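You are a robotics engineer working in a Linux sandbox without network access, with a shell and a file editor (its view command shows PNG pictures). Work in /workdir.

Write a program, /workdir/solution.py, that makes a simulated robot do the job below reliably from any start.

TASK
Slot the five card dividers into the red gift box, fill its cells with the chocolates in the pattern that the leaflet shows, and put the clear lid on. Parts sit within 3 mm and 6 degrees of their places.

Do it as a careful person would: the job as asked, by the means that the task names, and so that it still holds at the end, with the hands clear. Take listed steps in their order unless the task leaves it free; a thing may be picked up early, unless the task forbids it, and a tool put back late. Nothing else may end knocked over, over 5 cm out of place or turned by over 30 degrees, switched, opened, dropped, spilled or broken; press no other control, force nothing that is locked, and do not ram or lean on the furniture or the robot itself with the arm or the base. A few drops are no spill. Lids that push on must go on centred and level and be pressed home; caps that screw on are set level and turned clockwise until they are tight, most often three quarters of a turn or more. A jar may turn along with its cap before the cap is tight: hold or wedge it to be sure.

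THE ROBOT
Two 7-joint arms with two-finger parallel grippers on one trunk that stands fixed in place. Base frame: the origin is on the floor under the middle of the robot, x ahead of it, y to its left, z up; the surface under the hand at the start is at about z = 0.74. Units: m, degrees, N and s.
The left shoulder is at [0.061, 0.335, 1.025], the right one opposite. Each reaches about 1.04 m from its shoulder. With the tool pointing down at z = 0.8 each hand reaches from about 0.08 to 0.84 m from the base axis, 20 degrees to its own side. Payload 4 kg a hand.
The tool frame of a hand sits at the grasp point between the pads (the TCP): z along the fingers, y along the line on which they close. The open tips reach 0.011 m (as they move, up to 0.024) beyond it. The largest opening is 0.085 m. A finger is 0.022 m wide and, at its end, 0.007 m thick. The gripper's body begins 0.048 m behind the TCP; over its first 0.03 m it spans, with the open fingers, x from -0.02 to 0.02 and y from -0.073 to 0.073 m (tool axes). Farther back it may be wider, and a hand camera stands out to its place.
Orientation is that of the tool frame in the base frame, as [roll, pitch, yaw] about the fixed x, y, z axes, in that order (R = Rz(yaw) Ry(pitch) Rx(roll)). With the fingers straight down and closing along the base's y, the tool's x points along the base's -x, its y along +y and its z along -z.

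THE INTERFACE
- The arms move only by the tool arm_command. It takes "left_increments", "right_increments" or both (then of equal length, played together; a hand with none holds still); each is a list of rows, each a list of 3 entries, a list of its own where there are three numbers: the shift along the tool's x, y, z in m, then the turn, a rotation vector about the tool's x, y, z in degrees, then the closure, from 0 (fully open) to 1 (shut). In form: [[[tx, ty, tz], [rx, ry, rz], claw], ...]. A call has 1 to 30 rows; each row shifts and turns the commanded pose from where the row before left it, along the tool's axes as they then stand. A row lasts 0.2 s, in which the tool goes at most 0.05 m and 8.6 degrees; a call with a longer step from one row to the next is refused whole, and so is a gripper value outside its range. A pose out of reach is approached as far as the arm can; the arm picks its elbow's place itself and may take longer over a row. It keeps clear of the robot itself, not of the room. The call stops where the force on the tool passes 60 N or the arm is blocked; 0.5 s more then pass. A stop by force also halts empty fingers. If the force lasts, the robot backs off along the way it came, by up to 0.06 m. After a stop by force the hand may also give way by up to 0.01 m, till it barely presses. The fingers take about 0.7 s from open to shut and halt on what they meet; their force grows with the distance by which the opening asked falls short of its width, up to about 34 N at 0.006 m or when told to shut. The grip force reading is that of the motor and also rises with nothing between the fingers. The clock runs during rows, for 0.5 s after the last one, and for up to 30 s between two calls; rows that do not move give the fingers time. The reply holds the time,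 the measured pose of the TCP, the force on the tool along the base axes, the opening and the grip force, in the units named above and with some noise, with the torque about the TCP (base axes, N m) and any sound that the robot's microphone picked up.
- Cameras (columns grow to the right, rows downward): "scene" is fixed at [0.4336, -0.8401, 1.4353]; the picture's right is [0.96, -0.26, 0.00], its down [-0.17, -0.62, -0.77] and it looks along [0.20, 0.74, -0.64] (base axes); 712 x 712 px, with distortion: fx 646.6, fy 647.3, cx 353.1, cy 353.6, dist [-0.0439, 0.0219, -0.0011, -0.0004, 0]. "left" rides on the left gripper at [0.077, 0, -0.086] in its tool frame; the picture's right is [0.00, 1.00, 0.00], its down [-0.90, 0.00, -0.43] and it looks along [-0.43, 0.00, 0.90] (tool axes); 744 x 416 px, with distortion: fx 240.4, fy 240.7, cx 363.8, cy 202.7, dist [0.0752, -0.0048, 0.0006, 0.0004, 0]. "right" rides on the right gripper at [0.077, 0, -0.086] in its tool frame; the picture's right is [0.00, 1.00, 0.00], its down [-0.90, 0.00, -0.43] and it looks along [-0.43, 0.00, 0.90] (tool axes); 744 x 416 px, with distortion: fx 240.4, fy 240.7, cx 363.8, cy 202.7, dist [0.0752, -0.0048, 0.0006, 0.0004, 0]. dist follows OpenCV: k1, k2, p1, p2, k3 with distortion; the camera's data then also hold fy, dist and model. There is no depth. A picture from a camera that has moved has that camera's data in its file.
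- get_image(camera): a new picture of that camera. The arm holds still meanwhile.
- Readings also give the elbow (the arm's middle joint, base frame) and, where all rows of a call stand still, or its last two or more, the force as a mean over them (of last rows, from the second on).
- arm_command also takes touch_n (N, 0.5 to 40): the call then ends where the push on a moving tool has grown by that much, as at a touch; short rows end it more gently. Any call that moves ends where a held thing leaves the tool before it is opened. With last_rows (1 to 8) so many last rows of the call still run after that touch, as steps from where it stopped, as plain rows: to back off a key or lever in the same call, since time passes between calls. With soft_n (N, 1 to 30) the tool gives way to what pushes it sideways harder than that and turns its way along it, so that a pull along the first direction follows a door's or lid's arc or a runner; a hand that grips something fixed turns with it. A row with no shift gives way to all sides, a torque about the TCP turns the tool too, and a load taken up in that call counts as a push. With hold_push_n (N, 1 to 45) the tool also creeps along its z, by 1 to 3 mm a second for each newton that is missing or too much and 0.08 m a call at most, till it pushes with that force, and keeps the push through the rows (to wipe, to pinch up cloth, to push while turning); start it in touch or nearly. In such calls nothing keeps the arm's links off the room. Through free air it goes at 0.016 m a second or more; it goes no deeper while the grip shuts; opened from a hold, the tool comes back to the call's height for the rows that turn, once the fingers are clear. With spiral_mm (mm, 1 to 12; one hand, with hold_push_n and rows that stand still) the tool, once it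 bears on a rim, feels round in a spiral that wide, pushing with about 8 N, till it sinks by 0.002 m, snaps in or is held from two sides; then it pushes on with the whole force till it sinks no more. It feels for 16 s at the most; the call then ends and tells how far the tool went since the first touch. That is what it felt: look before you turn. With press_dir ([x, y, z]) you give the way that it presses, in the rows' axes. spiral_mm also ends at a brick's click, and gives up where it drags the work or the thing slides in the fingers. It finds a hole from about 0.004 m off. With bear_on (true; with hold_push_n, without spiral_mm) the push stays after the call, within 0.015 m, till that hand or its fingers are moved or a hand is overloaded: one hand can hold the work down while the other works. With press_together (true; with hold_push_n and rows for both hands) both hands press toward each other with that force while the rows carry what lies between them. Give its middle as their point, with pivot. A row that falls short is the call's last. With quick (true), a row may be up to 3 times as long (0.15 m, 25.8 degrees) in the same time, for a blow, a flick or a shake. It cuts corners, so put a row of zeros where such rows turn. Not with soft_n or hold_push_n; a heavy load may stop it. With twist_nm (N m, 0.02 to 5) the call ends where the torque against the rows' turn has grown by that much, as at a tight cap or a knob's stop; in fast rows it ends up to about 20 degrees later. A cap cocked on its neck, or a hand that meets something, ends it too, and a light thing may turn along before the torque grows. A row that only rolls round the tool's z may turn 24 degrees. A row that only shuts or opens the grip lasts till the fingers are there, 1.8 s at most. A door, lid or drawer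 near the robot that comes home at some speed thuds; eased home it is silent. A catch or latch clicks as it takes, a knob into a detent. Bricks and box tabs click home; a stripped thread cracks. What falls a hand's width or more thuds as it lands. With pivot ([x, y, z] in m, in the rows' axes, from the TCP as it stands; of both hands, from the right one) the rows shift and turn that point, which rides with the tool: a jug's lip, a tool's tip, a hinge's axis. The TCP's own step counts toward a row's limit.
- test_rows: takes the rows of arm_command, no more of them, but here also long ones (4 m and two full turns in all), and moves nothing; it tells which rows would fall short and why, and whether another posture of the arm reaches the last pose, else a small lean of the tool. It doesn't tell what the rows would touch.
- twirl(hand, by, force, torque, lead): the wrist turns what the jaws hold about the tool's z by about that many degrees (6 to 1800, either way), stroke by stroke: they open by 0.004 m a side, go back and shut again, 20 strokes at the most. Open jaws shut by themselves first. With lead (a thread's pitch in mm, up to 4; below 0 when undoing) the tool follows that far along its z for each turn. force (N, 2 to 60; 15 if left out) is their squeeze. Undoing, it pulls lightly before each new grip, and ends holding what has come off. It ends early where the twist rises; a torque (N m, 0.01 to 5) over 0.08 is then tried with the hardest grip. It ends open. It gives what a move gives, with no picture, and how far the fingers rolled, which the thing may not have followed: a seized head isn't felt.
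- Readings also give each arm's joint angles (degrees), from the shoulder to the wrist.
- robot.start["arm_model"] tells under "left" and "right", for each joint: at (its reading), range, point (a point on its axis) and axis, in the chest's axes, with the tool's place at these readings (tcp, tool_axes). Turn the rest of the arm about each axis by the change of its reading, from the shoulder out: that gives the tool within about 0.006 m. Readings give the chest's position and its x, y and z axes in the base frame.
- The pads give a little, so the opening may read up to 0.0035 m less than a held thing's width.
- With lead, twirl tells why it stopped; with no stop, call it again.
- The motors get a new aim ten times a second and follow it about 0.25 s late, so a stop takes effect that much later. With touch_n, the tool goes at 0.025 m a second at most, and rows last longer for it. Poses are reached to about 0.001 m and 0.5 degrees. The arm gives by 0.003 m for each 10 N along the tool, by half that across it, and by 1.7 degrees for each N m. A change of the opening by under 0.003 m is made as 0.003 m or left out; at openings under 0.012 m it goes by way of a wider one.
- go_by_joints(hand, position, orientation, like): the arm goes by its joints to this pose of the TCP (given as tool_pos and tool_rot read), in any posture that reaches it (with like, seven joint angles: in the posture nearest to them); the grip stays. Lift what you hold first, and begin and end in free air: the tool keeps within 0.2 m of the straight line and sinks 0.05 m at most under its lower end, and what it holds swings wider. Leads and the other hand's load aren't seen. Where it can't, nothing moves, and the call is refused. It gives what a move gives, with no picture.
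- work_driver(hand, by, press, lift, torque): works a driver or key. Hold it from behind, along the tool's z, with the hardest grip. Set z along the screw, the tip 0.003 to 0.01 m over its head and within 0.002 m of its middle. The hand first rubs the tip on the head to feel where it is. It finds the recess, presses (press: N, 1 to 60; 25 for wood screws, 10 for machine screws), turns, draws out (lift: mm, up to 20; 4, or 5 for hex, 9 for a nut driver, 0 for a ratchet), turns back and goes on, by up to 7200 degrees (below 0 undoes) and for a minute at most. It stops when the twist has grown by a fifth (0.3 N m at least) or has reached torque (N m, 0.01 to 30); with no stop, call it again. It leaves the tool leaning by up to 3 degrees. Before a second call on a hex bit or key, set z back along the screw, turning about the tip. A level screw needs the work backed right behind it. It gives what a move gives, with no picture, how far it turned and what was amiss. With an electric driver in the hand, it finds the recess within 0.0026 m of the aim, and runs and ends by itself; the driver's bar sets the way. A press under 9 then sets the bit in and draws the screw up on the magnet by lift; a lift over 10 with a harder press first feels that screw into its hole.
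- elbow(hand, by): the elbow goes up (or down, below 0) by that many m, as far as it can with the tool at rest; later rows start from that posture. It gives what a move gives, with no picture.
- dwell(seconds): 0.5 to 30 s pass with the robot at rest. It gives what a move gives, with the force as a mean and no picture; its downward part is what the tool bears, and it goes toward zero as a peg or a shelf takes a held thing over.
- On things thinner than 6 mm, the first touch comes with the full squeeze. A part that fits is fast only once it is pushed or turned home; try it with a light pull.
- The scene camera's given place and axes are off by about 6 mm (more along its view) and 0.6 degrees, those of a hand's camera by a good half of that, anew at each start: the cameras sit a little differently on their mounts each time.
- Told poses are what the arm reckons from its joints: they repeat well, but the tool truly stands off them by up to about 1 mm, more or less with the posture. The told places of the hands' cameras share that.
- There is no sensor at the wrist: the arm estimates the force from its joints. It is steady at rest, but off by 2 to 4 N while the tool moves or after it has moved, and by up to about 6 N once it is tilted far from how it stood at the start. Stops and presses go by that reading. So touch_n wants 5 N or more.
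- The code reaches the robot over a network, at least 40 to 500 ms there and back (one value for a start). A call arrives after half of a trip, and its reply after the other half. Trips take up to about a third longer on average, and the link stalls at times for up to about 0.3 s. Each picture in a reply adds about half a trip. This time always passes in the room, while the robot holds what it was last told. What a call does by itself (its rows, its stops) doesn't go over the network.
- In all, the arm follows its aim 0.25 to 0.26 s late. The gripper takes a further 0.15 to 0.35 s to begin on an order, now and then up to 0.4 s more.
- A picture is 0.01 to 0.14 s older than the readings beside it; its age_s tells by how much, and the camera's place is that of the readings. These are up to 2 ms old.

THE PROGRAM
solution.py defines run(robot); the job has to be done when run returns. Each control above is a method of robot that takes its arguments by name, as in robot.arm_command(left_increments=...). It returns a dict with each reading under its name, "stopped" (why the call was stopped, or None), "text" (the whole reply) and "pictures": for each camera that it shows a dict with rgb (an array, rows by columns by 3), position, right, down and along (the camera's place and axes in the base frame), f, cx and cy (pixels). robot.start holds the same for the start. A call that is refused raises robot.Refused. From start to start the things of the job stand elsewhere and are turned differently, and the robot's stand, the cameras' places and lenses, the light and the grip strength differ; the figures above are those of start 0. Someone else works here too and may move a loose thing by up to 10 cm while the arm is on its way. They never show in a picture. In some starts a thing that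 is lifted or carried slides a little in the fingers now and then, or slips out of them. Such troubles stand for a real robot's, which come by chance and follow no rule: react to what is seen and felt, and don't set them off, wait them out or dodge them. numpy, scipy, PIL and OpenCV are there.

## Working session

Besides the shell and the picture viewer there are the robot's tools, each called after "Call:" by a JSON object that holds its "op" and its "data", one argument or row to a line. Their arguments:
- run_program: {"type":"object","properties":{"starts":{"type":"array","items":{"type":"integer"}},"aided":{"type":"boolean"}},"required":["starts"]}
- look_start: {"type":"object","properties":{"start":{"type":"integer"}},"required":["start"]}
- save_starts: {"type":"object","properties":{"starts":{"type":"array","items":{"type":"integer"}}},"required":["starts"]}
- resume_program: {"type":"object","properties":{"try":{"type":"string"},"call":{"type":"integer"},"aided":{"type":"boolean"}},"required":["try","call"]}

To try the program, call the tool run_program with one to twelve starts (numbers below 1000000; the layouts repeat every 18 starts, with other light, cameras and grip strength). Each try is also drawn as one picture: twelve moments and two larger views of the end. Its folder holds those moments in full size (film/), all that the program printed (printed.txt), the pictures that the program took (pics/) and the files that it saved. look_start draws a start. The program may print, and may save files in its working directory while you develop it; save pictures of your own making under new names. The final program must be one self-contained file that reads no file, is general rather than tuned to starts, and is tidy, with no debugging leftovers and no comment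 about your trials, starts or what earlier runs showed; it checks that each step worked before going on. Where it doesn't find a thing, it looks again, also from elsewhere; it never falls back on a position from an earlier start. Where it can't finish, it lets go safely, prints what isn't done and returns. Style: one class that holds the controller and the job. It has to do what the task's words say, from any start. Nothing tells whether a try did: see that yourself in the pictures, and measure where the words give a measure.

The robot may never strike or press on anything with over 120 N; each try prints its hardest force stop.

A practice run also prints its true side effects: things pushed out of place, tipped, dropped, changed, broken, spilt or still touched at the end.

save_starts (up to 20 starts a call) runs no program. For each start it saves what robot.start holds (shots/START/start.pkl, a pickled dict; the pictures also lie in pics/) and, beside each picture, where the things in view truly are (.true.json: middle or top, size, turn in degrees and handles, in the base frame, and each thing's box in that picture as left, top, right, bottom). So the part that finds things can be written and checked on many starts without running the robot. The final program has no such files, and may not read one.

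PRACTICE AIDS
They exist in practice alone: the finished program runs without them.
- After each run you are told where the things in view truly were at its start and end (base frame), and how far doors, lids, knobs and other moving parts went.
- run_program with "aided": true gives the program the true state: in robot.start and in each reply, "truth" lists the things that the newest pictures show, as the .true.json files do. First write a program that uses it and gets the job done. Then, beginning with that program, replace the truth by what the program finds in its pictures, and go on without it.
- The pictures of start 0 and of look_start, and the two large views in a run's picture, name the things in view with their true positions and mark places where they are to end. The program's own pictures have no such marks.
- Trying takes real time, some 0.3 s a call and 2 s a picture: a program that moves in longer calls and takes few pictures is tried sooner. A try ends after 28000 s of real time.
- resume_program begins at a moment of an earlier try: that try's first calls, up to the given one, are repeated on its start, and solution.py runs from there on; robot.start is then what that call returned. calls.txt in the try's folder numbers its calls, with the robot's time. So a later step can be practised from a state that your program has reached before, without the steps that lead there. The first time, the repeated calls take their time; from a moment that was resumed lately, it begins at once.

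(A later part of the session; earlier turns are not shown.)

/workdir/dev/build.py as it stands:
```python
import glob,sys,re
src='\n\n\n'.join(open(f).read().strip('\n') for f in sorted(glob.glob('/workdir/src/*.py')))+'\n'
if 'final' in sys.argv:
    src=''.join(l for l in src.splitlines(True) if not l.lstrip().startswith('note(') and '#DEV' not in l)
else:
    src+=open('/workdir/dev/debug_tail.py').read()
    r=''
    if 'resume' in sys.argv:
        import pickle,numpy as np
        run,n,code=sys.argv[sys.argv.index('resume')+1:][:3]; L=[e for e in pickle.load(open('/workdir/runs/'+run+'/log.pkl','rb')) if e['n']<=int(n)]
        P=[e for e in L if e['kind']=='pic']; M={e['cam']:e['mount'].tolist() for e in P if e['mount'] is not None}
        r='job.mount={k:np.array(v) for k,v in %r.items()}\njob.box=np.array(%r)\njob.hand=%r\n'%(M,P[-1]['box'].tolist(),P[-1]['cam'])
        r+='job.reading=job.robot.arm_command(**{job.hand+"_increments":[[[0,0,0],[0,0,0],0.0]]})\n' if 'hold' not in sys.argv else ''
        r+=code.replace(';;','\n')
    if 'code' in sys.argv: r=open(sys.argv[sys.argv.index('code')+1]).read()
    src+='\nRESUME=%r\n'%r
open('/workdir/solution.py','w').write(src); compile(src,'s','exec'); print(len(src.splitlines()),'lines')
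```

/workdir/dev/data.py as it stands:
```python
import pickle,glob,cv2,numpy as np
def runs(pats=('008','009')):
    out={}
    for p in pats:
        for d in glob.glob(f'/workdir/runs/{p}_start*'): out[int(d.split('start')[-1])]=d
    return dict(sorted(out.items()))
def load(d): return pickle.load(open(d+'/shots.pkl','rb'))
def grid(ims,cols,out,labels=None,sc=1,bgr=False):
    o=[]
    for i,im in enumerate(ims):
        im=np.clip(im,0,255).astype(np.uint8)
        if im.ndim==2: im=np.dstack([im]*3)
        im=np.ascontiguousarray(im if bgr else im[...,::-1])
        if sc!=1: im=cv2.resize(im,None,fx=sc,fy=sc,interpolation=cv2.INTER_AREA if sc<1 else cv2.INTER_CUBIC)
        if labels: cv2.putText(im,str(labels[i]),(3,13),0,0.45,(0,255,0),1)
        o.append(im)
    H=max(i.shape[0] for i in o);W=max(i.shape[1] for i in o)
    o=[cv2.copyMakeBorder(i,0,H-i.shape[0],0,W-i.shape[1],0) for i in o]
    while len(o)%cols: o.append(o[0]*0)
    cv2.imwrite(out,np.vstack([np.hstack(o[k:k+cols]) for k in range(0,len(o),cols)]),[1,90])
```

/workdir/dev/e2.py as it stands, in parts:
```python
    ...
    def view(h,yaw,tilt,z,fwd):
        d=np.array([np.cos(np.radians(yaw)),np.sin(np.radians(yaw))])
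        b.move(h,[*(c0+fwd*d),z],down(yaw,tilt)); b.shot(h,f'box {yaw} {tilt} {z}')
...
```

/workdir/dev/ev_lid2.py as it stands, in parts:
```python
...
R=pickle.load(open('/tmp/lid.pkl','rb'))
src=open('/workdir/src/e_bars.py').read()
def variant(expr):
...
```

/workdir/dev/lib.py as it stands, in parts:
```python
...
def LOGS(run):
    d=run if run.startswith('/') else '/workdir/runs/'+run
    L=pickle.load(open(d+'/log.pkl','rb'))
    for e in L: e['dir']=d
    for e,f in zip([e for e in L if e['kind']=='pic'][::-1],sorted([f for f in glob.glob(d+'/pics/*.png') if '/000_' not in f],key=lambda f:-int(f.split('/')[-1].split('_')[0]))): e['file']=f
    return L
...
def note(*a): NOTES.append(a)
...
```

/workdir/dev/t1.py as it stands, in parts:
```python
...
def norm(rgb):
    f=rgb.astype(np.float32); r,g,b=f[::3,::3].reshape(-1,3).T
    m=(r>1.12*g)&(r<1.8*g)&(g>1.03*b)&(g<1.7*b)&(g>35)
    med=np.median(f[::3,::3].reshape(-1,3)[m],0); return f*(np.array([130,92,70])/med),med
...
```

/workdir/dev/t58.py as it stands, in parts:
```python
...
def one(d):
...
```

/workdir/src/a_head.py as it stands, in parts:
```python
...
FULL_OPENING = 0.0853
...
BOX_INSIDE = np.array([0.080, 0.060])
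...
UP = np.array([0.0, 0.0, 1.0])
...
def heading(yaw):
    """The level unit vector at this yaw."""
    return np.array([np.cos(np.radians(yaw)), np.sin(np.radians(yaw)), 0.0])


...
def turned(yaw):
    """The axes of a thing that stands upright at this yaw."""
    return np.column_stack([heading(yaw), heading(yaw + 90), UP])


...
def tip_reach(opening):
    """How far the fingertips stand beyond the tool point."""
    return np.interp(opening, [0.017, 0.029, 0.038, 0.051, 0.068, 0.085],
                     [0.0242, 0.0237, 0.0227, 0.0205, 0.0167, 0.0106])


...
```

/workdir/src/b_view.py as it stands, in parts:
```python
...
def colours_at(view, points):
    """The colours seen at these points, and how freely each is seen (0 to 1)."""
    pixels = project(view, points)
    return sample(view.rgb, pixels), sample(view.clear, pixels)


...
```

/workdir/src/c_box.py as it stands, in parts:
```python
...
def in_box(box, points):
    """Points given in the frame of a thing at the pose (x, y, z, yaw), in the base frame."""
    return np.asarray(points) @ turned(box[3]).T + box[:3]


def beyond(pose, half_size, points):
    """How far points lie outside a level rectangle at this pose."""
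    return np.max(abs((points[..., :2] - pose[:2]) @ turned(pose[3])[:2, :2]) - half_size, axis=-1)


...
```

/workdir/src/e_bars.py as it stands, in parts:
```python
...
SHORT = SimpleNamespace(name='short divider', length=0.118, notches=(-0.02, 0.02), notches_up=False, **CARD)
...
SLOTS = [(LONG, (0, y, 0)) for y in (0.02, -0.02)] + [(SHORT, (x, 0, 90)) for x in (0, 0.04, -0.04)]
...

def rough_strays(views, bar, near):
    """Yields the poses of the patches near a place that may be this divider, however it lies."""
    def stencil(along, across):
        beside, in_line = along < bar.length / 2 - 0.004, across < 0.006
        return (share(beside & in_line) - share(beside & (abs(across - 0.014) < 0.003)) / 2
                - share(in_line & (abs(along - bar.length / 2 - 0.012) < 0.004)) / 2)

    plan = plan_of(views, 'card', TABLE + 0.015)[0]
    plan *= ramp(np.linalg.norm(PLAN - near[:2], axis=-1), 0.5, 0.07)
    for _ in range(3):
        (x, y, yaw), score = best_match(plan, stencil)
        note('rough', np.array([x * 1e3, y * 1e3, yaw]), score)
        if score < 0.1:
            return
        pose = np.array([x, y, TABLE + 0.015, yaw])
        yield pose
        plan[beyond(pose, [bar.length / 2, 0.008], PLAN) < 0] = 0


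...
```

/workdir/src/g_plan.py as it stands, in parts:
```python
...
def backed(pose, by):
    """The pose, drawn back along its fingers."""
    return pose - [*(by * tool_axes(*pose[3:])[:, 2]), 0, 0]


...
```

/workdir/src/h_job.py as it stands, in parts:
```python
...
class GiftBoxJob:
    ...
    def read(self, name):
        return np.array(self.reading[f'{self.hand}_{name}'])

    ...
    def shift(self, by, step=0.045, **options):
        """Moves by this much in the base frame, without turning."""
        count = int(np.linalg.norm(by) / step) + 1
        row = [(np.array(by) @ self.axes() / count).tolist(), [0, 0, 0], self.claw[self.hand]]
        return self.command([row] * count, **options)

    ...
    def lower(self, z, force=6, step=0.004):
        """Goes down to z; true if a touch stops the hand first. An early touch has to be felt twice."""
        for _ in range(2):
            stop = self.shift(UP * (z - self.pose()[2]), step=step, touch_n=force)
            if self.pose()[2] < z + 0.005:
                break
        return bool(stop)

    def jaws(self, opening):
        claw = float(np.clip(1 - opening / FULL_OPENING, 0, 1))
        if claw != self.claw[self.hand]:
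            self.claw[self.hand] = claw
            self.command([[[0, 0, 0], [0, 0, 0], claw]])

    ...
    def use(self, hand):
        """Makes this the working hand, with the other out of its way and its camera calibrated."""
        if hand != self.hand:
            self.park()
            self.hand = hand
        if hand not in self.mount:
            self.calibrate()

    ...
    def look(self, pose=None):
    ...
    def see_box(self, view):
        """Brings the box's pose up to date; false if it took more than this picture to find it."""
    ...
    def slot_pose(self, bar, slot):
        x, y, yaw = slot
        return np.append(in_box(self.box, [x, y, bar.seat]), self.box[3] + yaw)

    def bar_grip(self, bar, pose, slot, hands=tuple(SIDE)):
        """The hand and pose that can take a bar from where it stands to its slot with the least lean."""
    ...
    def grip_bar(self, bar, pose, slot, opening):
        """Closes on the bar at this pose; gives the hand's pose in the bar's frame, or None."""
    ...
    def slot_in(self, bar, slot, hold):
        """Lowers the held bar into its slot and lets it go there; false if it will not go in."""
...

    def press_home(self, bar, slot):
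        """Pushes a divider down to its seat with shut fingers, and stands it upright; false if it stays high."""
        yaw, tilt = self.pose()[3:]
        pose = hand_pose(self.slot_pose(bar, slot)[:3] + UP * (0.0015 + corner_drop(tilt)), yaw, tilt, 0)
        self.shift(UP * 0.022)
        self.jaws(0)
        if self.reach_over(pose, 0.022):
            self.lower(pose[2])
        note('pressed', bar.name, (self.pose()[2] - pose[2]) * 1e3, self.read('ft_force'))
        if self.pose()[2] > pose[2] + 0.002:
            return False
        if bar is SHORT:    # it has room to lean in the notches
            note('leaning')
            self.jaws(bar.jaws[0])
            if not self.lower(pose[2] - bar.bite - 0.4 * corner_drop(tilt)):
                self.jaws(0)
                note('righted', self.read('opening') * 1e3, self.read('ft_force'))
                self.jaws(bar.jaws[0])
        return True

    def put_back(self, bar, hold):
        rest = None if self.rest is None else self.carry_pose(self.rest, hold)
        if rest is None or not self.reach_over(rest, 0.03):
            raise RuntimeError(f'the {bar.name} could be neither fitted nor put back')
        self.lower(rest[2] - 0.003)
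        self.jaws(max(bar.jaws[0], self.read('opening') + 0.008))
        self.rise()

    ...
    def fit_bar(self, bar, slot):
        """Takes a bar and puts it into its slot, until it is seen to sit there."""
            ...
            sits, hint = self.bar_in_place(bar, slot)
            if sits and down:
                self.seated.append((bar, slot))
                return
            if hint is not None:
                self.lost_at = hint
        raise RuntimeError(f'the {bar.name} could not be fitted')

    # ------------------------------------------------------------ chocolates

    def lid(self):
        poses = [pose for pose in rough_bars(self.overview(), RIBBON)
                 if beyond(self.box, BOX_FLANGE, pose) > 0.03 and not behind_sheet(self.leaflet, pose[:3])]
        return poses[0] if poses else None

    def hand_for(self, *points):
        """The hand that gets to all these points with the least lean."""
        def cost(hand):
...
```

Call:
{"op": "run_program", "data": {
  "starts": [127,2018,2035,2040],
  "aided": true
}}

```text
start 127: the program ran to its end; ended at 814 s after 685 calls; force stops 0; side effects: none; picture: runs/049_start127/film.png
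truly, at the start (base frame, m): red gift box middle [0.614, 0.083, 0.751], turned 51.0 degrees; long card divider middle [0.801, 0.337, 0.756], turned -108.0 degrees; long card divider middle [0.74, 0.357, 0.756], turned -108.0 degrees; short card divider middle [0.679, 0.377, 0.756], turned -108.0 degrees; short card divider middle [0.71, 0.367, 0.756], turned -108.0 degrees; short card divider middle [0.77, 0.347, 0.756], turned -108.0 degrees; dark chocolate middle [0.61, -0.15, 0.764], turned -55.0 degrees; dark chocolate middle [0.728, -0.352, 0.752], turned 116.0 degrees; dark chocolate middle [0.54, -0.242, 0.752], turned 12.0 degrees; dark chocolate middle [0.764, 0.0, 0.752], turned -151.0 degrees; raspberry chocolate middle [0.533, -0.178, 0.751], turned 125.0 degrees; raspberry chocolate middle [0.786, -0.174, 0.751], turned 44.0 degrees; raspberry chocolate middle [0.677, -0.142, 0.763], turned -47.0 degrees; raspberry chocolate middle [0.784, -0.09, 0.751], turned -169.0 degrees; white truffle middle [0.677, -0.353, 0.753], turned -117.0 degrees; white truffle middle [0.599, -0.231, 0.764], turned -78.0 degrees
truly, at the end (base frame, m): red gift box middle [0.61, 0.084, 0.751], turned 50.0 degrees; long card divider middle [0.626, 0.072, 0.752], turned -130.0 degrees; long card divider middle [0.595, 0.098, 0.752], turned -130.0 degrees; short card divider middle [0.61, 0.084, 0.752], turned -40.0 degrees; short card divider middle [0.636, 0.116, 0.752], turned -40.0 degrees; short card divider middle [0.584, 0.054, 0.752], turned -40.0 degrees; dark chocolate middle [0.61, -0.15, 0.764], turned -55.0 degrees; dark chocolate middle [0.728, -0.352, 0.752], turned 116.0 degrees; dark chocolate middle [0.54, -0.242, 0.752], turned 12.0 degrees; raspberry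 chocolate middle [0.533, -0.178, 0.751], turned 125.0 degrees; raspberry chocolate middle [0.786, -0.174, 0.751], turned 44.0 degrees; raspberry chocolate middle [0.677, -0.142, 0.763], turned -47.0 degrees; white truffle middle [0.677, -0.353, 0.753], turned -117.0 degrees; white truffle middle [0.599, -0.231, 0.764], turned -78.0 degrees; gold praline middle [0.566, -0.336, 0.752], turned -71.0 degrees; gold praline middle [0.656, -0.217, 0.764], turned -69.0 degrees

start 2018: the program ran to its end; ended at 883 s after 665 calls; force stops 0; side effects: none; picture: runs/049_start2018/film.png
truly, at the start (base frame, m): red gift box middle [0.643, 0.061, 0.751], turned 1.0 degrees; long card divider middle [0.681, 0.295, 0.756], turned -69.0 degrees; long card divider middle [0.621, 0.272, 0.756], turned -69.0 degrees; short card divider middle [0.562, 0.249, 0.756], turned -69.0 degrees; short card divider middle [0.592, 0.261, 0.756], turned -69.0 degrees; short card divider middle [0.651, 0.284, 0.756], turned -69.0 degrees; dark chocolate middle [0.491, 0.06, 0.752], turned 150.0 degrees; dark chocolate middle [0.502, -0.178, 0.752], turned 83.0 degrees; dark chocolate middle [0.678, -0.257, 0.764], turned -107.0 degrees; dark chocolate middle [0.506, 0.013, 0.752], turned -95.0 degrees; raspberry chocolate middle [0.548, -0.328, 0.751], turned -180.0 degrees; raspberry chocolate middle [0.645, -0.311, 0.763], turned -64.0 degrees; raspberry chocolate middle [0.658, -0.066, 0.753], turned -2.0 degrees; raspberry chocolate middle [0.789, -0.272, 0.751], turned -175.0 degrees; white truffle middle [0.724, -0.079, 0.752], turned 44.0 degrees; white truffle middle [0.781, -0.05, 0.752], turned 42.0 degrees
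truly, at the end (base frame, m): red gift box middle [0.645, 0.064, 0.751], turned 0.0 degrees; long card divider middle [0.646, 0.044, 0.752], turned 0.0 degrees; long card divider middle [0.646, 0.084, 0.752], turned 0.0 degrees; short card divider middle [0.686, 0.065, 0.752], turned -90.0 degrees; short card divider middle [0.645, 0.064, 0.752], turned -90.0 degrees; short card divider middle [0.605, 0.064, 0.752], turned -90.0 degrees; dark chocolate middle [0.491, 0.06, 0.752], turned 150.0 degrees; dark chocolate middle [0.502, -0.178, 0.752], turned 83.0 degrees; dark chocolate middle [0.678, -0.257, 0.764], turned -107.0 degrees; dark chocolate middle [0.506, 0.013, 0.752], turned -95.0 degrees; raspberry chocolate middle [0.548, -0.328, 0.751], turned -180.0 degrees; raspberry chocolate middle [0.645, -0.311, 0.763], turned -64.0 degrees; raspberry chocolate middle [0.658, -0.066, 0.753], turned -2.0 degrees; raspberry chocolate middle [0.789, -0.272, 0.751], turned -175.0 degrees; white truffle middle [0.724, -0.079, 0.752], turned 44.0 degrees; white truffle middle [0.781, -0.05, 0.752], turned 42.0 degrees

start 2035: the program ran to its end; ended at 600 s after 485 calls; force stops 0; side effects: none; picture: runs/049_start2035/film.png
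truly, at the start (base frame, m): red gift box middle [0.614, 0.083, 0.751], turned 51.0 degrees; long card divider middle [0.801, 0.337, 0.756], turned -108.0 degrees; long card divider middle [0.74, 0.357, 0.756], turned -108.0 degrees; short card divider middle [0.679, 0.377, 0.756], turned -108.0 degrees; short card divider middle [0.71, 0.367, 0.756], turned -108.0 degrees; short card divider middle [0.77, 0.347, 0.756], turned -108.0 degrees; dark chocolate middle [0.61, -0.15, 0.764], turned -55.0 degrees; dark chocolate middle [0.728, -0.352, 0.752], turned 116.0 degrees; dark chocolate middle [0.54, -0.242, 0.752], turned 12.0 degrees; dark chocolate middle [0.764, 0.0, 0.752], turned -151.0 degrees; raspberry chocolate middle [0.533, -0.178, 0.751], turned 125.0 degrees; raspberry chocolate middle [0.786, -0.174, 0.751], turned 44.0 degrees; raspberry chocolate middle [0.677, -0.142, 0.763], turned -47.0 degrees; raspberry chocolate middle [0.784, -0.09, 0.751], turned -169.0 degrees; white truffle middle [0.677, -0.353, 0.753], turned -117.0 degrees; white truffle middle [0.599, -0.231, 0.764], turned -78.0 degrees
truly, at the end (base frame, m): red gift box middle [0.611, 0.081, 0.751], turned 50.0 degrees; long card divider middle [0.627, 0.068, 0.752], turned -130.0 degrees; long card divider middle [0.596, 0.093, 0.752], turned -130.0 degrees; short card divider middle [0.611, 0.08, 0.752], turned -40.0 degrees; short card divider middle [0.637, 0.112, 0.752], turned -40.0 degrees; short card divider middle [0.585, 0.049, 0.752], turned -39.0 degrees; dark chocolate middle [0.61, -0.15, 0.764], turned -55.0 degrees; dark chocolate middle [0.728, -0.352, 0.752], turned 116.0 degrees; dark chocolate middle [0.54, -0.242, 0.752], turned 12.0 degrees; dark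 chocolate middle [0.764, 0.0, 0.752], turned -151.0 degrees; raspberry chocolate middle [0.533, -0.178, 0.751], turned 125.0 degrees; raspberry chocolate middle [0.786, -0.174, 0.751], turned 44.0 degrees; raspberry chocolate middle [0.677, -0.142, 0.763], turned -47.0 degrees; raspberry chocolate middle [0.784, -0.09, 0.751], turned -169.0 degrees; white truffle middle [0.677, -0.353, 0.753], turned -117.0 degrees; white truffle middle [0.599, -0.231, 0.764], turned -78.0 degrees

start 2040: the program ran to its end; ended at 780 s after 694 calls; force stops 0; side effects: none; picture: runs/049_start2040/film.png
truly, at the start (base frame, m): red gift box middle [0.448, 0.066, 0.751], turned -178.0 degrees; long card divider middle [0.59, 0.315, 0.756], turned -120.0 degrees; long card divider middle [0.535, 0.347, 0.756], turned -120.0 degrees; short card divider middle [0.48, 0.379, 0.756], turned -120.0 degrees; short card divider middle [0.507, 0.363, 0.756], turned -120.0 degrees; short card divider middle [0.563, 0.331, 0.756], turned -120.0 degrees; dark chocolate middle [0.686, 0.187, 0.752], turned -87.0 degrees; dark chocolate middle [0.759, -0.351, 0.752], turned 132.0 degrees; dark chocolate middle [0.817, -0.174, 0.752], turned 141.0 degrees; dark chocolate middle [0.819, -0.058, 0.752], turned 78.0 degrees; raspberry chocolate middle [0.837, -0.003, 0.751], turned 91.0 degrees; raspberry chocolate middle [0.758, -0.01, 0.751], turned 159.0 degrees; raspberry chocolate middle [0.504, -0.275, 0.751], turned 91.0 degrees; raspberry chocolate middle [0.501, -0.209, 0.751], turned 6.0 degrees; white truffle middle [0.739, 0.093, 0.752], turned -13.0 degrees; white truffle middle [0.706, -0.082, 0.764], turned -141.0 degrees
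truly, at the end (base frame, m): red gift box middle [0.441, 0.077, 0.751], turned -178.0 degrees; long card divider middle [0.441, 0.098, 0.752], turned -178.0 degrees; long card divider middle [0.442, 0.058, 0.752], turned -178.0 degrees; short card divider middle [0.482, 0.079, 0.752], turned -88.0 degrees; short card divider middle [0.402, 0.077, 0.752], turned -88.0 degrees; short card divider middle [0.441, 0.077, 0.752], turned -89.0 degrees; dark chocolate middle [0.686, 0.187, 0.752], turned -87.0 degrees; dark chocolate middle [0.759, -0.351, 0.752], turned 132.0 degrees; dark chocolate middle [0.817, -0.174, 0.752], turned 141.0 degrees; dark chocolate middle [0.819, -0.058, 0.752], turned 78.0 degrees; raspberry chocolate middle [0.837, -0.003, 0.751], turned 91.0 degrees; raspberry chocolate middle [0.758, -0.01, 0.751], turned 159.0 degrees; raspberry chocolate middle [0.504, -0.275, 0.751], turned 91.0 degrees; raspberry chocolate middle [0.501, -0.209, 0.751], turned 6.0 degrees; white truffle middle [0.739, 0.093, 0.752], turned -13.0 degrees; white truffle middle [0.706, -0.082, 0.764], turned -141.0 degrees
```

```bash
cd /workdir/dev && python rep_tilt.py 049
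```

```text
127 lean of hand -0 0>1 2>2(o3) 8>1 0>3(o2) 0>0 3>2 2>3 0>0(o2) 8>4(o2) 0>0(o5) 5>0(o3) 3>3(o2) 2>0 4>3 1>3 1>0 0>0 6>2 0>4 1>2 1>0 7>3 1>0 0>0(o4)
2018 lean of hand -0 0>3 0>1 0>0(o2) 0>0 8>2(o5) 4>0 0>0 0>0 1>0 0>0 0>0 0>0 0>1 0>0(o2) 0>1 1>0 6>2(o3) 0>0 0>0(o2) 4>1 0>0(o7) 0>0(o4) 0>0
2035 lean of hand -0 0>3 1>1 4>4 2>2(o2) 0>5 1>0(o3) 0>1(o2) 0>0 5>3(o2) 0>4 0>5 0>1 0>0 0>0(o2) 0>1 6>0 2>1 484:STOPPED 485:NOTIN
2040 lean of hand -0 0>1 0>0 3>2(o4) 0>0 1>0 8>2 3>3 0>2 5>3 0>2(o4) 0>0(o7) 0>0 0>2(o4) 4>2 3>0 0>0 4>2 7>0 0>0 0>0 0>0(o2) 0>1(o3) 1>2 0>0(o2)
before [49 11  5  5  6  3  3  2  4] after [43 13 15 11  4  2] others [45 16 13  5  5  2  0  2]
```

```bash
cd /workdir/dev && cat > ev_tilt2.py <<'E'
from lib import *
run=sys.argv[1]; lo,hi=int(sys.argv[2]),int(sys.argv[3])
L=LOGS(run); box=None; prev=None
for e in L:
    if e['kind']=='pic': box=e['box']
    if not lo<=e['n']<=hi: continue
    if e['kind']=='note': print('    ',e['line'][:110])
    if e['kind']=='arm':
        r=e['reading']; h='left'; T=r['truth']
        b=[t for t in T if 'box' in t['name']]
        if not b: continue
        R=Rotation.from_euler('xyz',r[h+'_tool_rot'],degrees=True).as_matrix(); tips=np.array(r[h+'_tool_pos'])+tip_reach(r[h+'_opening'])*R[:,2]
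        loc=lambda p:((np.array(p)-box[:3])@turned(box[3])*1e3)
        S=sorted([(t['name'][:1],round(loc(t['centre'])[t['name'][0]=='l' and 1 or 0],1),t['tilt']) for t in T if 'divider' in t['name'] and beyond(box,BOX_INSIDE,np.array(t['centre']))<0])
        print(e['n'],'tips',np.round(loc(tips),1),'o%.1f'%(r[h+'_opening']*1e3),'box',np.round(loc(b[0]['centre'])[:2],1),' '.join('%s%.1f:%d'%s for s in S))
print([t for t in T if 'divider' in t['name']][-1])
E
python ev_tilt2.py 049_start2035 48 150 | grep -v "tips.*o85" | cut -c1-150 | tail -80
```

```text
85 tips [ 1.4  0.7 21.8] o0.0 box [1.8 1. ] l-18.8:0 l21.0:0 s0.4:0
     pressed short divider 0.37 [0.9, -0.4, 0.8]
     leaning
86 tips [ 1.4  0.6 21.6] o13.9 box [1.8 1. ] l-18.8:0 l21.0:0 s0.4:0
87 tips [ 1.7  0.5 14.7] o13.9 box [1.8 1. ] l-18.8:0 l21.0:0 s0.4:0
88 tips [ 1.7  0.5 14.7] o2.3 box [1.8 1. ] l-18.8:0 l21.6:0 s1.8:4
     righted 2.3 [0.9, -0.6, 2.3]
89 tips [ 1.7  0.5 14.7] o13.9 box [1.8 1. ] l-18.8:0 l21.6:0 s1.8:3
90 tips [ 2.   0.9 74.8] o13.9 box [1.8 1. ] l-18.8:0 l21.6:0 s1.8:3
91 tips [ 2.   0.9 88. ] o84.7 box [1.8 1. ] l-18.8:0 l21.6:0 s1.8:3
     after short divider [0.933, -0.231, 0.0, 0.183] True 2.0
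93 tips [283.5 105.7  89.4] o84.7 box [0.8 0.7] l-19.2:0 l21.3:0 s0.8:3
     lying short divider [710.3, 367.6, 764.0, 71.7] True 3.1
95 tips [283.7 105.9  76.2] o13.6 box [0.7 0.7] l-19.2:0 l21.3:0 s0.7:3
96 tips [280.9 107.9  41.5] o13.6 box [0.7 0.7] l-19.2:0 l21.3:0 s0.7:3
97 tips [281.9 108.3  16.3] o13.6 box [0.7 0.7] l-19.2:0 l21.3:0 s0.7:3
98 tips [281.9 108.1  16.4] o2.3 box [0.7 0.7] l-19.2:0 l21.3:0 s0.7:3
     bite short divider 2.3 [0.7, 0.4, 0.8, 71.7, 0.0]
99 tips [280.6 108.   75.7] o2.3 box [0.7 0.7] l-19.2:0 l21.3:0 s0.7:3
100 tips [42.5  0.2 75.3] o2.3 box [0.7 0.7] l-19.2:0 l21.3:0 s0.7:3 s42.6:0
101 tips [39.8 -0.3 42.7] o2.3 box [0.7 0.7] l-19.2:0 l21.3:0 s0.7:3 s39.6:0
102 tips [39.8  1.1 42.7] o2.3 box [0.7 0.7] l-19.2:0 l21.3:0 s0.7:3 s39.8:0
103 tips [40.3  0.2 42.7] o2.3 box [0.7 0.7] l-19.2:0 l21.3:0 s0.7:3 s40.4:0
     held short divider [0.594, -0.318, 0.0, -0.141] True 3.9
105 tips [40.2  0.7 42.9] o2.3 box [0.7 0.7] l-19.2:0 l21.3:0 s0.7:3 s39.8:0
106 tips [39.8  1.2 19.1] o2.3 box [0.7 0.7] l-19.2:0 l20.7:0 s0.7:2 s39.8:0
     seat short divider 6.3 [0.1, -0.2, 0.8]
107 tips [39.8  1.1 19.5] o13.9 box [0.7 0.7] l-19.2:0 l20.7:0 s0.7:2 s41.2:1
108 tips [40.3  1.1 41.2] o13.9 box [0.7 0.7] l-19.2:0 l20.7:0 s0.7:2 s41.2:1
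109 tips [40.1  1.1 42. ] o0.0 box [0.7 0.7] l-19.2:0 l20.7:0 s0.7:2 s41.2:1
110 tips [39.5 -0.6 42.9] o0.0 box [0.7 0.7] l-19.2:0 l20.7:0 s0.7:2 s41.2:1
111 tips [39.6  0.9 43.9] o0.0 box [0.7 0.7] l-19.2:0 l20.7:0 s0.7:2 s41.2:1
112 tips [39.9 -0.1 42.9] o0.0 box [0.7 0.7] l-19.2:0 l20.7:0 s0.7:2 s41.2:1
113 tips [39.1  0.  21.6] o0.0 box [0.7 0.7] l-19.2:0 l20.7:0 s0.7:2 s41.2:1
     pressed short divider 0.117 [1.0, -1.0, 4.1]
     leaning
114 tips [39.2 -0.1 21.9] o13.9 box [0.7 0.7] l-19.2:0 l20.7:0 s0.7:2 s41.2:1
115 tips [39.5  0.  14.3] o13.9 box [0.7 0.7] l-19.2:0 l20.7:0 s0.7:2 s41.2:1
116 tips [39.4  0.1 14.4] o2.3 box [-0.   0.1] l-19.8:0 l20.7:0 s-0.7:0 s39.8:3
     righted 2.3 [1.2, -1.2, 3.2]
117 tips [39.4  0.1 14.4] o13.9 box [-0.   0.1] l-19.8:0 l20.7:0 s-0.7:0 s39.8:1
118 tips [39.5 -0.5 75.3] o13.9 box [-0.   0.1] l-19.8:0 l20.7:0 s-0.7:0 s39.8:1
119 tips [39.4 -0.3 88.7] o84.7 box [-0.   0.1] l-19.8:0 l20.7:0 s-0.7:0 s39.8:1
     after short divider [0.78, -0.317, 0.0, -0.132] True 2.0
121 tips [306.   46.1  90.5] o84.7 box [0.3 0. ] l-19.8:0 l20.6:0 s-0.3:0 s40.1:1
     lying short divider [771.0, 346.7, 764.0, 71.0] True 2.9
123 tips [304.8  48.1  89.5] o84.7 box [ 0.7 -0.1] l-19.9:0 l20.6:0 s0.0:0 s40.5:1
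     lying short divider [770.8, 346.8, 764.0, 71.0] True 3.2
125 tips [304.9  48.1  76.8] o13.9 box [ 0.7 -0.1] l-19.9:0 l20.6:0 s0.0:0 s40.5:1
126 tips [305.   48.   43.6] o13.9 box [ 0.7 -0.1] l-19.9:0 l20.6:0 s0.0:0 s40.5:1
127 tips [304.2  48.5  40.5] o13.9 box [ 0.7 -0.1] l-19.9:0 l20.6:0 s0.0:0 s40.5:1
128 tips [304.   48.9  15.4] o13.9 box [ 0.7 -0.1] l-19.9:0 l20.6:0 s0.0:0 s40.5:1
129 tips [304.   48.9  15.5] o2.3 box [ 0.7 -0.1] l-19.9:0 l20.6:0 s0.0:0 s40.5:1
     bite short divider 2.3 [0.8, 0.3, 0.8, 71.0, 0.0]
130 tips [303.5  48.9  74.8] o2.3 box [ 0.7 -0.1] l-19.9:0 l20.6:0 s0.0:0 s40.5:1
131 tips [-40.   -0.5  76.3] o2.3 box [ 0.7 -0.1] l-19.9:0 l20.6:0 s-39.8:1 s0.0:0 s40.5:1
132 tips [-41.2  -1.1  41.8] o2.3 box [ 0.7 -0.1] l-19.9:0 l20.6:0 s-41.2:0 s0.0:0 s40.5:1
133 tips [-40.1  -0.9  42.1] o2.3 box [ 0.7 -0.1] l-19.9:0 l20.6:0 s-39.8:0 s0.0:0 s40.5:1
134 tips [-40.9   0.   40.7] o2.3 box [ 0.7 -0.1] l-19.9:0 l20.6:0 s-40.4:0 s0.0:0 s40.5:1
135 tips [-40.1  -0.4  42. ] o2.3 box [ 0.7 -0.1] l-19.9:0 l20.6:0 s-39.8:0 s0.0:0 s40.5:1
     held short divider [-0.495, -0.974, 0.0, -0.236] True 3.3
137 tips [-39.4   0.   41.9] o2.3 box [ 0.7 -0.1] l-19.9:0 l20.6:0 s-39.0:0 s0.0:0 s40.5:1
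138 tips [-38.7  -0.1  19.8] o2.3 box [ 0.7 -0.1] l-19.9:0 l20.6:0 s-38.3:0 s0.0:0 s40.5:1
     seat short divider 7.4 [-0.3, 0.1, 0.8]
139 tips [-38.9  -0.1  19.7] o13.9 box [ 0.7 -0.1] l-19.9:0 l21.3:0 s-40.4:4 s0.0:0 s40.5:2
140 tips [-39.1  -0.   42.4] o13.9 box [ 0.7 -0.1] l-19.9:0 l21.3:0 s-40.4:4 s0.0:0 s40.5:2
141 tips [-39.   -0.1  41.4] o0.0 box [ 0.7 -0.1] l-19.9:0 l21.3:0 s-40.4:4 s0.0:0 s40.5:2
142 tips [-40.2  -0.1  45.1] o0.0 box [ 0.7 -0.1] l-19.9:0 l21.3:0 s-40.4:4 s0.0:0 s40.5:2
143 tips [-39.3  -0.5  21.9] o0.0 box [ 0.7 -0.1] l-19.9:0 l21.3:0 s-40.4:4 s0.0:0 s40.5:2
     pressed short divider -0.156 [1.8, -1.4, 3.3]
     leaning
144 tips [-39.3  -0.5  22.1] o13.9 box [ 0.7 -0.1] l-19.9:0 l21.3:0 s-40.4:4 s0.0:0 s40.5:2
145 tips [-39.4  -0.6  14.2] o13.9 box [ 0.7 -0.1] l-19.9:0 l21.3:0 s-40.4:4 s0.0:0 s40.5:2
146 tips [-39.5  -0.6  14.4] o2.3 box [ 0.7 -0.1] l-19.3:0 l21.2:0 s-39.8:4 s0.8:0 s40.5:0
     righted 2.3 [0.8, 0.2, 1.6]
147 tips [-39.5  -0.6  14.4] o13.9 box [ 0.7 -0.1] l-19.3:0 l21.2:0 s-39.8:4 s0.8:0 s40.5:0
148 tips [-39.6  -0.4  76.5] o13.9 box [ 0.7 -0.1] l-19.3:0 l21.2:0 s-39.8:4 s0.8:0 s40.5:0
149 tips [-39.7  -0.3  89.2] o84.7 box [ 0.7 -0.1] l-19.3:0 l21.2:0 s-39.8:4 s0.8:0 s40.5:0
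     after short divider [0.926, 0.324, 0.0, -0.182] True 1.8
{'name': 'short card divider', 'centre': [0.588, 0.051, 0.752], 'size': [0.118, 0.002, 0.016], 'yaw': -40.0, 'tilt': 4, 'foot_top_z': [0.744, 0.76]}
```

```bash
cd /workdir && python - <<'E'
p='src/h_job.py'; s=open(p).read()
old=s[s.index("    def press_home("):s.index("    def put_back(")]
b=open('src_bak8/h_job.py').read()
s=s.replace(old,b[b.index("    def press_home("):b.index("    def put_back(")])
s=s.replace('''    # ------------------------------------------------------------ chocolates
''','''    def worst_lean(self):
        """Of the short divider that leans most in its notches: its lean, its pose if upright, and its slot."""
        bar, slot = SLOTS[2]
        self.jaws(FULL_OPENING)
        over = backed(self.bar_grip(bar, self.slot_pose(bar, slot), slot, [self.hand])[1], 0.065)
        views = [self.look(over + [*(side * heading(over[3] + 90)), 0, 0]) for side in (0.075, -0.075)]
        self.see_box(views[-1])
        found = []
        for bar, slot in SLOTS[2:]:
            pose = self.slot_pose(bar, slot)
            top, foot = np.mean([top_and_foot(view, bar, pose) for view in views], axis=0)
            note('lean', slot[0], np.degrees((top - foot) / bar.depth), (top + foot) * 500)
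            middle = np.append(in_box(pose, [0, (top + foot) / 2, 0]), pose[3])
            found.append((np.degrees(abs(top - foot) / bar.depth), middle, slot))
        return max(found, key=lambda one: one[0])

    def reseat(self, pose, slot):
        if self.grip_bar(SHORT, pose, slot, SHORT.jaws[0]) is not None:
            z = self.pose()[2]
            self.shift(UP * 0.004, step=0.002)
            self.lower(z + 0.0005, step=0.002)
            note('reseat', (self.pose()[2] - z) * 1e3)
            self.jaws(SHORT.jaws[0])
        self.rise()

    # ------------------------------------------------------------ chocolates
''')
open(p,'w').write(s)
p='src/e_bars.py'; s=open(p).read()
s=s.replace('''def rough_strays(''','''def top_and_foot(view, bar, pose):
    """How far a seated divider's top and foot stand aside of this pose, from a picture that shows a face of it."""
    along, across = np.linspace(-0.42, 0.42, 60) * bar.length, np.arange(-100, 101) * 0.0002
    grid = np.dstack([*np.meshgrid(along, across), np.zeros((len(across), len(along)))])
    rgb, clear = colours_at(view, in_box(pose, grid))
    _, aside, height = (view.eye - pose[:3]) @ turned(pose[3])
    face, scale = np.sign(aside) * bar.width / 2, (height + bar.depth) / height
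    rise = np.gradient(cv2.GaussianBlur(rgb[..., 2], (3, 5), 0), axis=0) * np.sign(aside)
    offsets = []
    for place, slope in ((-face, -rise), (aside + (face - aside) / scale, rise)):
        slope = np.maximum(slope, 0) * (abs(across - place) < 0.0035)[:, None]
        weights = np.maximum(slope - 0.6 * slope.max(0), 0) + 1e-9
        offsets.append(across @ weights / weights.sum(0) - place)
    top, foot = np.array(offsets)[:, clear.min(0) >= np.median(clear.min(0))] * [[1], [scale]]
    return np.median(top), np.median(top) + np.median(foot - top)


def rough_strays(''')
open(p,'w').write(s)
E
cat > dev/x_tilt.py <<'E'
job.use('left')
for bar, slot in SLOTS:
    job.fit_bar(bar, slot)
rng=np.random.default_rng(int(job.robot.start['left_tool_pos'][0]*1e6))
for i in range(14):
    for k in range(3):
        lean,pose,slot=job.worst_lean()
        if lean<2.5: break
        note('FIX',slot[0]); job.reseat(pose,slot)
    bar,slot=SLOTS[2+i%3]
    job.rise()
    hold=job.grip_bar(bar,job.slot_pose(bar,slot),slot,0.014)
    if hold is None: note('NOGRIP'); continue
    job.shift(UP*0.03,step=0.01)
    off=(slot[0]+rng.choice([-1,1])*rng.uniform(0.0007,0.0015),slot[1]+rng.uniform(-0.0005,0.0005),slot[2])
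    note('TRIAL',i,(off[0]-slot[0])*1e3)
    if job.slot_in(bar,off,hold): job.press_home(bar,slot)
    else: note('NOTIN'); break
    job.rise()
E
cat > dev/rep_tilt.py <<'E'
from lib import *
import os,collections
A=[];F=[]
for run in sorted(sum([glob.glob('/workdir/runs/'+r+'*') for r in sys.argv[1:]],[])):
    L=LOGS(run); out=[]; P=[]; cur=[]; fix=None
    for e in L:
        if e['kind']=='pic': P.append(e)
        if e['kind']!='note': continue
        a=e['args']
        if a[0]=='lean':
            box=P[-1]['box']; t=None
            if P[-1].get('truth'):
                S=[t for p in P[-2:] for t in p['truth'] if 'short' in t['name']]
                t=min(S,key=lambda t:np.linalg.norm((in_box(box,[a[1],0,0])-t['centre'])[:2]))['tilt']
                A.append((t,a[2]))
            cur.append((a[1],t,a[2]))
            if len(cur)==3:
                cur.sort(); s=','.join('%s'%c[1] if c[1] is not None and abs(c[1]-abs(c[2]))<1.3 else '%s(%.1f)'%('' if c[1] is None else c[1],c[2]) for c in cur)
                out.append(('>' if fix is not None else ' ')+s)
                if fix is not None and t is not None: F.append(([c[1] for c in cur if c[0]==fix][0],max(c[1] for c in cur if c[0]!=fix)))
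                cur=[]; fix=None
        if a[0]=='FIX': fix=a[1]
        if a[0] in('NOGRIP','NOTIN','FAILED','STOPPED'): out.append(' %d:%s'%(e['n'],a[0]))
    print(run.split('start')[-1],''.join(out))
if A:
    A=np.array(A)
    for t in np.unique(A[:,0]): m=abs(A[A[:,0]==t,1]); print(int(t),len(m),np.round([m.min(),m.mean(),m.max()],1))
if F: F=np.array(F); print('fixed',np.bincount(F[:,0]),'others',np.bincount(F[:,1]))
E
python dev/build.py code dev/x_tilt.py
```

```text
1814 lines
```

Call:
{"op": "run_program", "data": {
  "starts": [2024,2018,2038,2040],
  "aided": true
}}

```text
start 2024: the program ran to its end; ended at 789 s after 645 calls; force stops 0; side effects: none; picture: runs/050_start2024/film.png
truly, at the start (base frame, m): red gift box middle [0.596, -0.077, 0.751], turned -86.0 degrees; long card divider middle [0.699, 0.245, 0.756], turned -66.0 degrees; long card divider middle [0.64, 0.219, 0.756], turned -66.0 degrees; short card divider middle [0.582, 0.193, 0.756], turned -66.0 degrees; short card divider middle [0.611, 0.206, 0.756], turned -66.0 degrees; short card divider middle [0.67, 0.232, 0.756], turned -66.0 degrees; dark chocolate middle [0.506, -0.391, 0.757], turned -149.0 degrees; dark chocolate middle [0.736, -0.42, 0.752], turned -72.0 degrees; dark chocolate middle [0.472, -0.124, 0.752], turned 51.0 degrees; dark chocolate middle [0.445, -0.39, 0.752], turned 104.0 degrees; raspberry chocolate middle [0.757, -0.357, 0.751], turned 10.0 degrees; raspberry chocolate middle [0.568, -0.466, 0.751], turned -83.0 degrees; raspberry chocolate middle [0.485, -0.212, 0.751], turned -159.0 degrees; raspberry chocolate middle [0.763, -0.119, 0.751], turned -141.0 degrees; white truffle middle [0.496, -0.442, 0.752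], turned -64.0 degrees; white truffle middle [0.676, -0.283, 0.764], turned -37.0 degrees
truly, at the end (base frame, m): red gift box middle [0.597, -0.091, 0.751], turned -85.0 degrees; long card divider middle [0.617, -0.09, 0.752], turned -85.0 degrees; long card divider middle [0.576, -0.093, 0.752], turned -85.0 degrees; short card divider middle [0.594, -0.051, 0.752], turned 4.0 degrees; short card divider middle [0.596, -0.091, 0.752], turned 5.0 degrees; short card divider middle [0.6, -0.131, 0.752], turned 5.0 degrees; dark chocolate middle [0.506, -0.391, 0.757], turned -149.0 degrees; dark chocolate middle [0.736, -0.42, 0.752], turned -72.0 degrees; dark chocolate middle [0.472, -0.124, 0.752], turned 51.0 degrees; dark chocolate middle [0.445, -0.39, 0.752], turned 104.0 degrees; raspberry chocolate middle [0.757, -0.357, 0.751], turned 10.0 degrees; raspberry chocolate middle [0.568, -0.466, 0.751], turned -83.0 degrees; raspberry chocolate middle [0.485, -0.212, 0.751], turned -159.0 degrees; raspberry chocolate middle [0.763, -0.119, 0.751], turned -141.0 degrees; white truffle middle [0.496, -0.442, 0.752], turned -64.0 degrees; white truffle middle [0.676, -0.283, 0.764], turned -37.0 degrees

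start 2018: the program ran to its end; ended at 1551 s after 1017 calls; force stops 0; side effects: none; picture: runs/050_start2018/film.png
truly, at the start (base frame, m): red gift box middle [0.643, 0.061, 0.751], turned 1.0 degrees; long card divider middle [0.681, 0.295, 0.756], turned -69.0 degrees; long card divider middle [0.621, 0.272, 0.756], turned -69.0 degrees; short card divider middle [0.562, 0.249, 0.756], turned -69.0 degrees; short card divider middle [0.592, 0.261, 0.756], turned -69.0 degrees; short card divider middle [0.651, 0.284, 0.756], turned -69.0 degrees; dark chocolate middle [0.491, 0.06, 0.752], turned 150.0 degrees; dark chocolate middle [0.502, -0.178, 0.752], turned 83.0 degrees; dark chocolate middle [0.678, -0.257, 0.764], turned -107.0 degrees; dark chocolate middle [0.506, 0.013, 0.752], turned -95.0 degrees; raspberry chocolate middle [0.548, -0.328, 0.751], turned -180.0 degrees; raspberry chocolate middle [0.645, -0.311, 0.763], turned -64.0 degrees; raspberry chocolate middle [0.658, -0.066, 0.753], turned -2.0 degrees; raspberry chocolate middle [0.789, -0.272, 0.751], turned -175.0 degrees; white truffle middle [0.724, -0.079, 0.752], turned 44.0 degrees; white truffle middle [0.781, -0.05, 0.752], turned 42.0 degrees
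truly, at the end (base frame, m): red gift box middle [0.673, 0.058, 0.751], turned -4.0 degrees; long card divider middle [0.671, 0.038, 0.752], turned -4.0 degrees; long card divider middle [0.675, 0.078, 0.752], turned -4.0 degrees; short card divider middle [0.713, 0.055, 0.752], turned -95.0 degrees; short card divider middle [0.673, 0.058, 0.752], turned -95.0 degrees; short card divider middle [0.632, 0.061, 0.752], turned -94.0 degrees; dark chocolate middle [0.491, 0.06, 0.752], turned 150.0 degrees; dark chocolate middle [0.502, -0.178, 0.752], turned 83.0 degrees; dark chocolate middle [0.678, -0.257, 0.764], turned -107.0 degrees; dark chocolate middle [0.506, 0.013, 0.752], turned -95.0 degrees; raspberry chocolate middle [0.548, -0.328, 0.751], turned -180.0 degrees; raspberry chocolate middle [0.645, -0.311, 0.763], turned -64.0 degrees; raspberry chocolate middle [0.658, -0.066, 0.753], turned -2.0 degrees; raspberry chocolate middle [0.789, -0.272, 0.751], turned -175.0 degrees; white truffle middle [0.724, -0.079, 0.752], turned 44.0 degrees; white truffle middle [0.781, -0.05, 0.752], turned 42.0 degrees

start 2038: the program ran to its end; ended at 1237 s after 991 calls; force stops 0; side effects: none; picture: runs/050_start2038/film.png
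truly, at the start (base frame, m): red gift box middle [0.584, 0.142, 0.751], turned -89.0 degrees; long card divider middle [0.656, 0.358, 0.756], turned -74.0 degrees; long card divider middle [0.594, 0.341, 0.756], turned -74.0 degrees; short card divider middle [0.533, 0.323, 0.756], turned -74.0 degrees; short card divider middle [0.564, 0.332, 0.756], turned -74.0 degrees; short card divider middle [0.625, 0.349, 0.756], turned -74.0 degrees; dark chocolate middle [0.443, -0.071, 0.752], turned 41.0 degrees; dark chocolate middle [0.583, -0.093, 0.764], turned -108.0 degrees; dark chocolate middle [0.459, 0.223, 0.752], turned -5.0 degrees; dark chocolate middle [0.449, 0.053, 0.752], turned -159.0 degrees; raspberry chocolate middle [0.456, -0.003, 0.751], turned 87.0 degrees; raspberry chocolate middle [0.637, -0.21, 0.763], turned -71.0 degrees; raspberry chocolate middle [0.508, -0.3, 0.751], turned -129.0 degrees; raspberry chocolate middle [0.539, -0.23, 0.763], turned -81.0 degrees; white truffle middle [0.737, -0.095, 0.752], turned -43.0 degrees; white truffle middle [0.508, -0.158, 0.764], turned 65.0 degrees
truly, at the end (base frame, m): red gift box middle [0.584, 0.144, 0.751], turned -90.0 degrees; long card divider middle [0.605, 0.144, 0.752], turned -90.0 degrees; long card divider middle [0.564, 0.144, 0.752], turned -90.0 degrees; short card divider middle [0.584, 0.144, 0.752], turned 0.0 degrees; short card divider middle [0.584, 0.184, 0.752], turned 0.0 degrees; short card divider middle [0.584, 0.104, 0.752], turned 0.0 degrees; dark chocolate middle [0.443, -0.071, 0.752], turned 41.0 degrees; dark chocolate middle [0.583, -0.093, 0.764], turned -108.0 degrees; dark chocolate middle [0.459, 0.223, 0.752], turned -5.0 degrees; dark chocolate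 middle [0.449, 0.053, 0.752], turned -159.0 degrees; raspberry chocolate middle [0.456, -0.003, 0.751], turned 87.0 degrees; raspberry chocolate middle [0.637, -0.21, 0.763], turned -71.0 degrees; raspberry chocolate middle [0.508, -0.3, 0.751], turned -129.0 degrees; raspberry chocolate middle [0.539, -0.23, 0.763], turned -81.0 degrees; white truffle middle [0.737, -0.095, 0.752], turned -43.0 degrees; white truffle middle [0.508, -0.158, 0.764], turned 65.0 degrees

start 2040: the program ran to its end; ended at 608 s after 537 calls; force stops 0; side effects: none; picture: runs/050_start2040/film.png
truly, at the start (base frame, m): red gift box middle [0.448, 0.066, 0.751], turned -178.0 degrees; long card divider middle [0.59, 0.315, 0.756], turned -120.0 degrees; long card divider middle [0.535, 0.347, 0.756], turned -120.0 degrees; short card divider middle [0.48, 0.379, 0.756], turned -120.0 degrees; short card divider middle [0.507, 0.363, 0.756], turned -120.0 degrees; short card divider middle [0.563, 0.331, 0.756], turned -120.0 degrees; dark chocolate middle [0.686, 0.187, 0.752], turned -87.0 degrees; dark chocolate middle [0.759, -0.351, 0.752], turned 132.0 degrees; dark chocolate middle [0.817, -0.174, 0.752], turned 141.0 degrees; dark chocolate middle [0.819, -0.058, 0.752], turned 78.0 degrees; raspberry chocolate middle [0.837, -0.003, 0.751], turned 91.0 degrees; raspberry chocolate middle [0.758, -0.01, 0.751], turned 159.0 degrees; raspberry chocolate middle [0.504, -0.275, 0.751], turned 91.0 degrees; raspberry chocolate middle [0.501, -0.209, 0.751], turned 6.0 degrees; white truffle middle [0.739, 0.093, 0.752], turned -13.0 degrees; white truffle middle [0.706, -0.082, 0.764], turned -141.0 degrees
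truly, at the end (base frame, m): red gift box middle [0.441, 0.071, 0.751], turned -179.0 degrees; long card divider middle [0.44, 0.091, 0.752], turned -178.0 degrees; long card divider middle [0.441, 0.051, 0.752], turned -178.0 degrees; short card divider middle [0.48, 0.072, 0.752], turned -89.0 degrees; short card divider middle [0.4, 0.07, 0.752], turned -89.0 degrees; short card divider middle [0.44, 0.071, 0.752], turned -89.0 degrees; dark chocolate middle [0.686, 0.187, 0.752], turned -87.0 degrees; dark chocolate middle [0.759, -0.351, 0.752], turned 132.0 degrees; dark chocolate middle [0.817, -0.174, 0.752], turned 141.0 degrees; dark chocolate middle [0.819, -0.058, 0.752], turned 78.0 degrees; raspberry chocolate middle [0.837, -0.003, 0.751], turned 91.0 degrees; raspberry chocolate middle [0.758, -0.01, 0.751], turned 159.0 degrees; raspberry chocolate middle [0.504, -0.275, 0.751], turned 91.0 degrees; raspberry chocolate middle [0.501, -0.209, 0.751], turned 6.0 degrees; white truffle middle [0.739, 0.093, 0.752], turned -13.0 degrees; white truffle middle [0.706, -0.082, 0.764], turned -141.0 degrees
```

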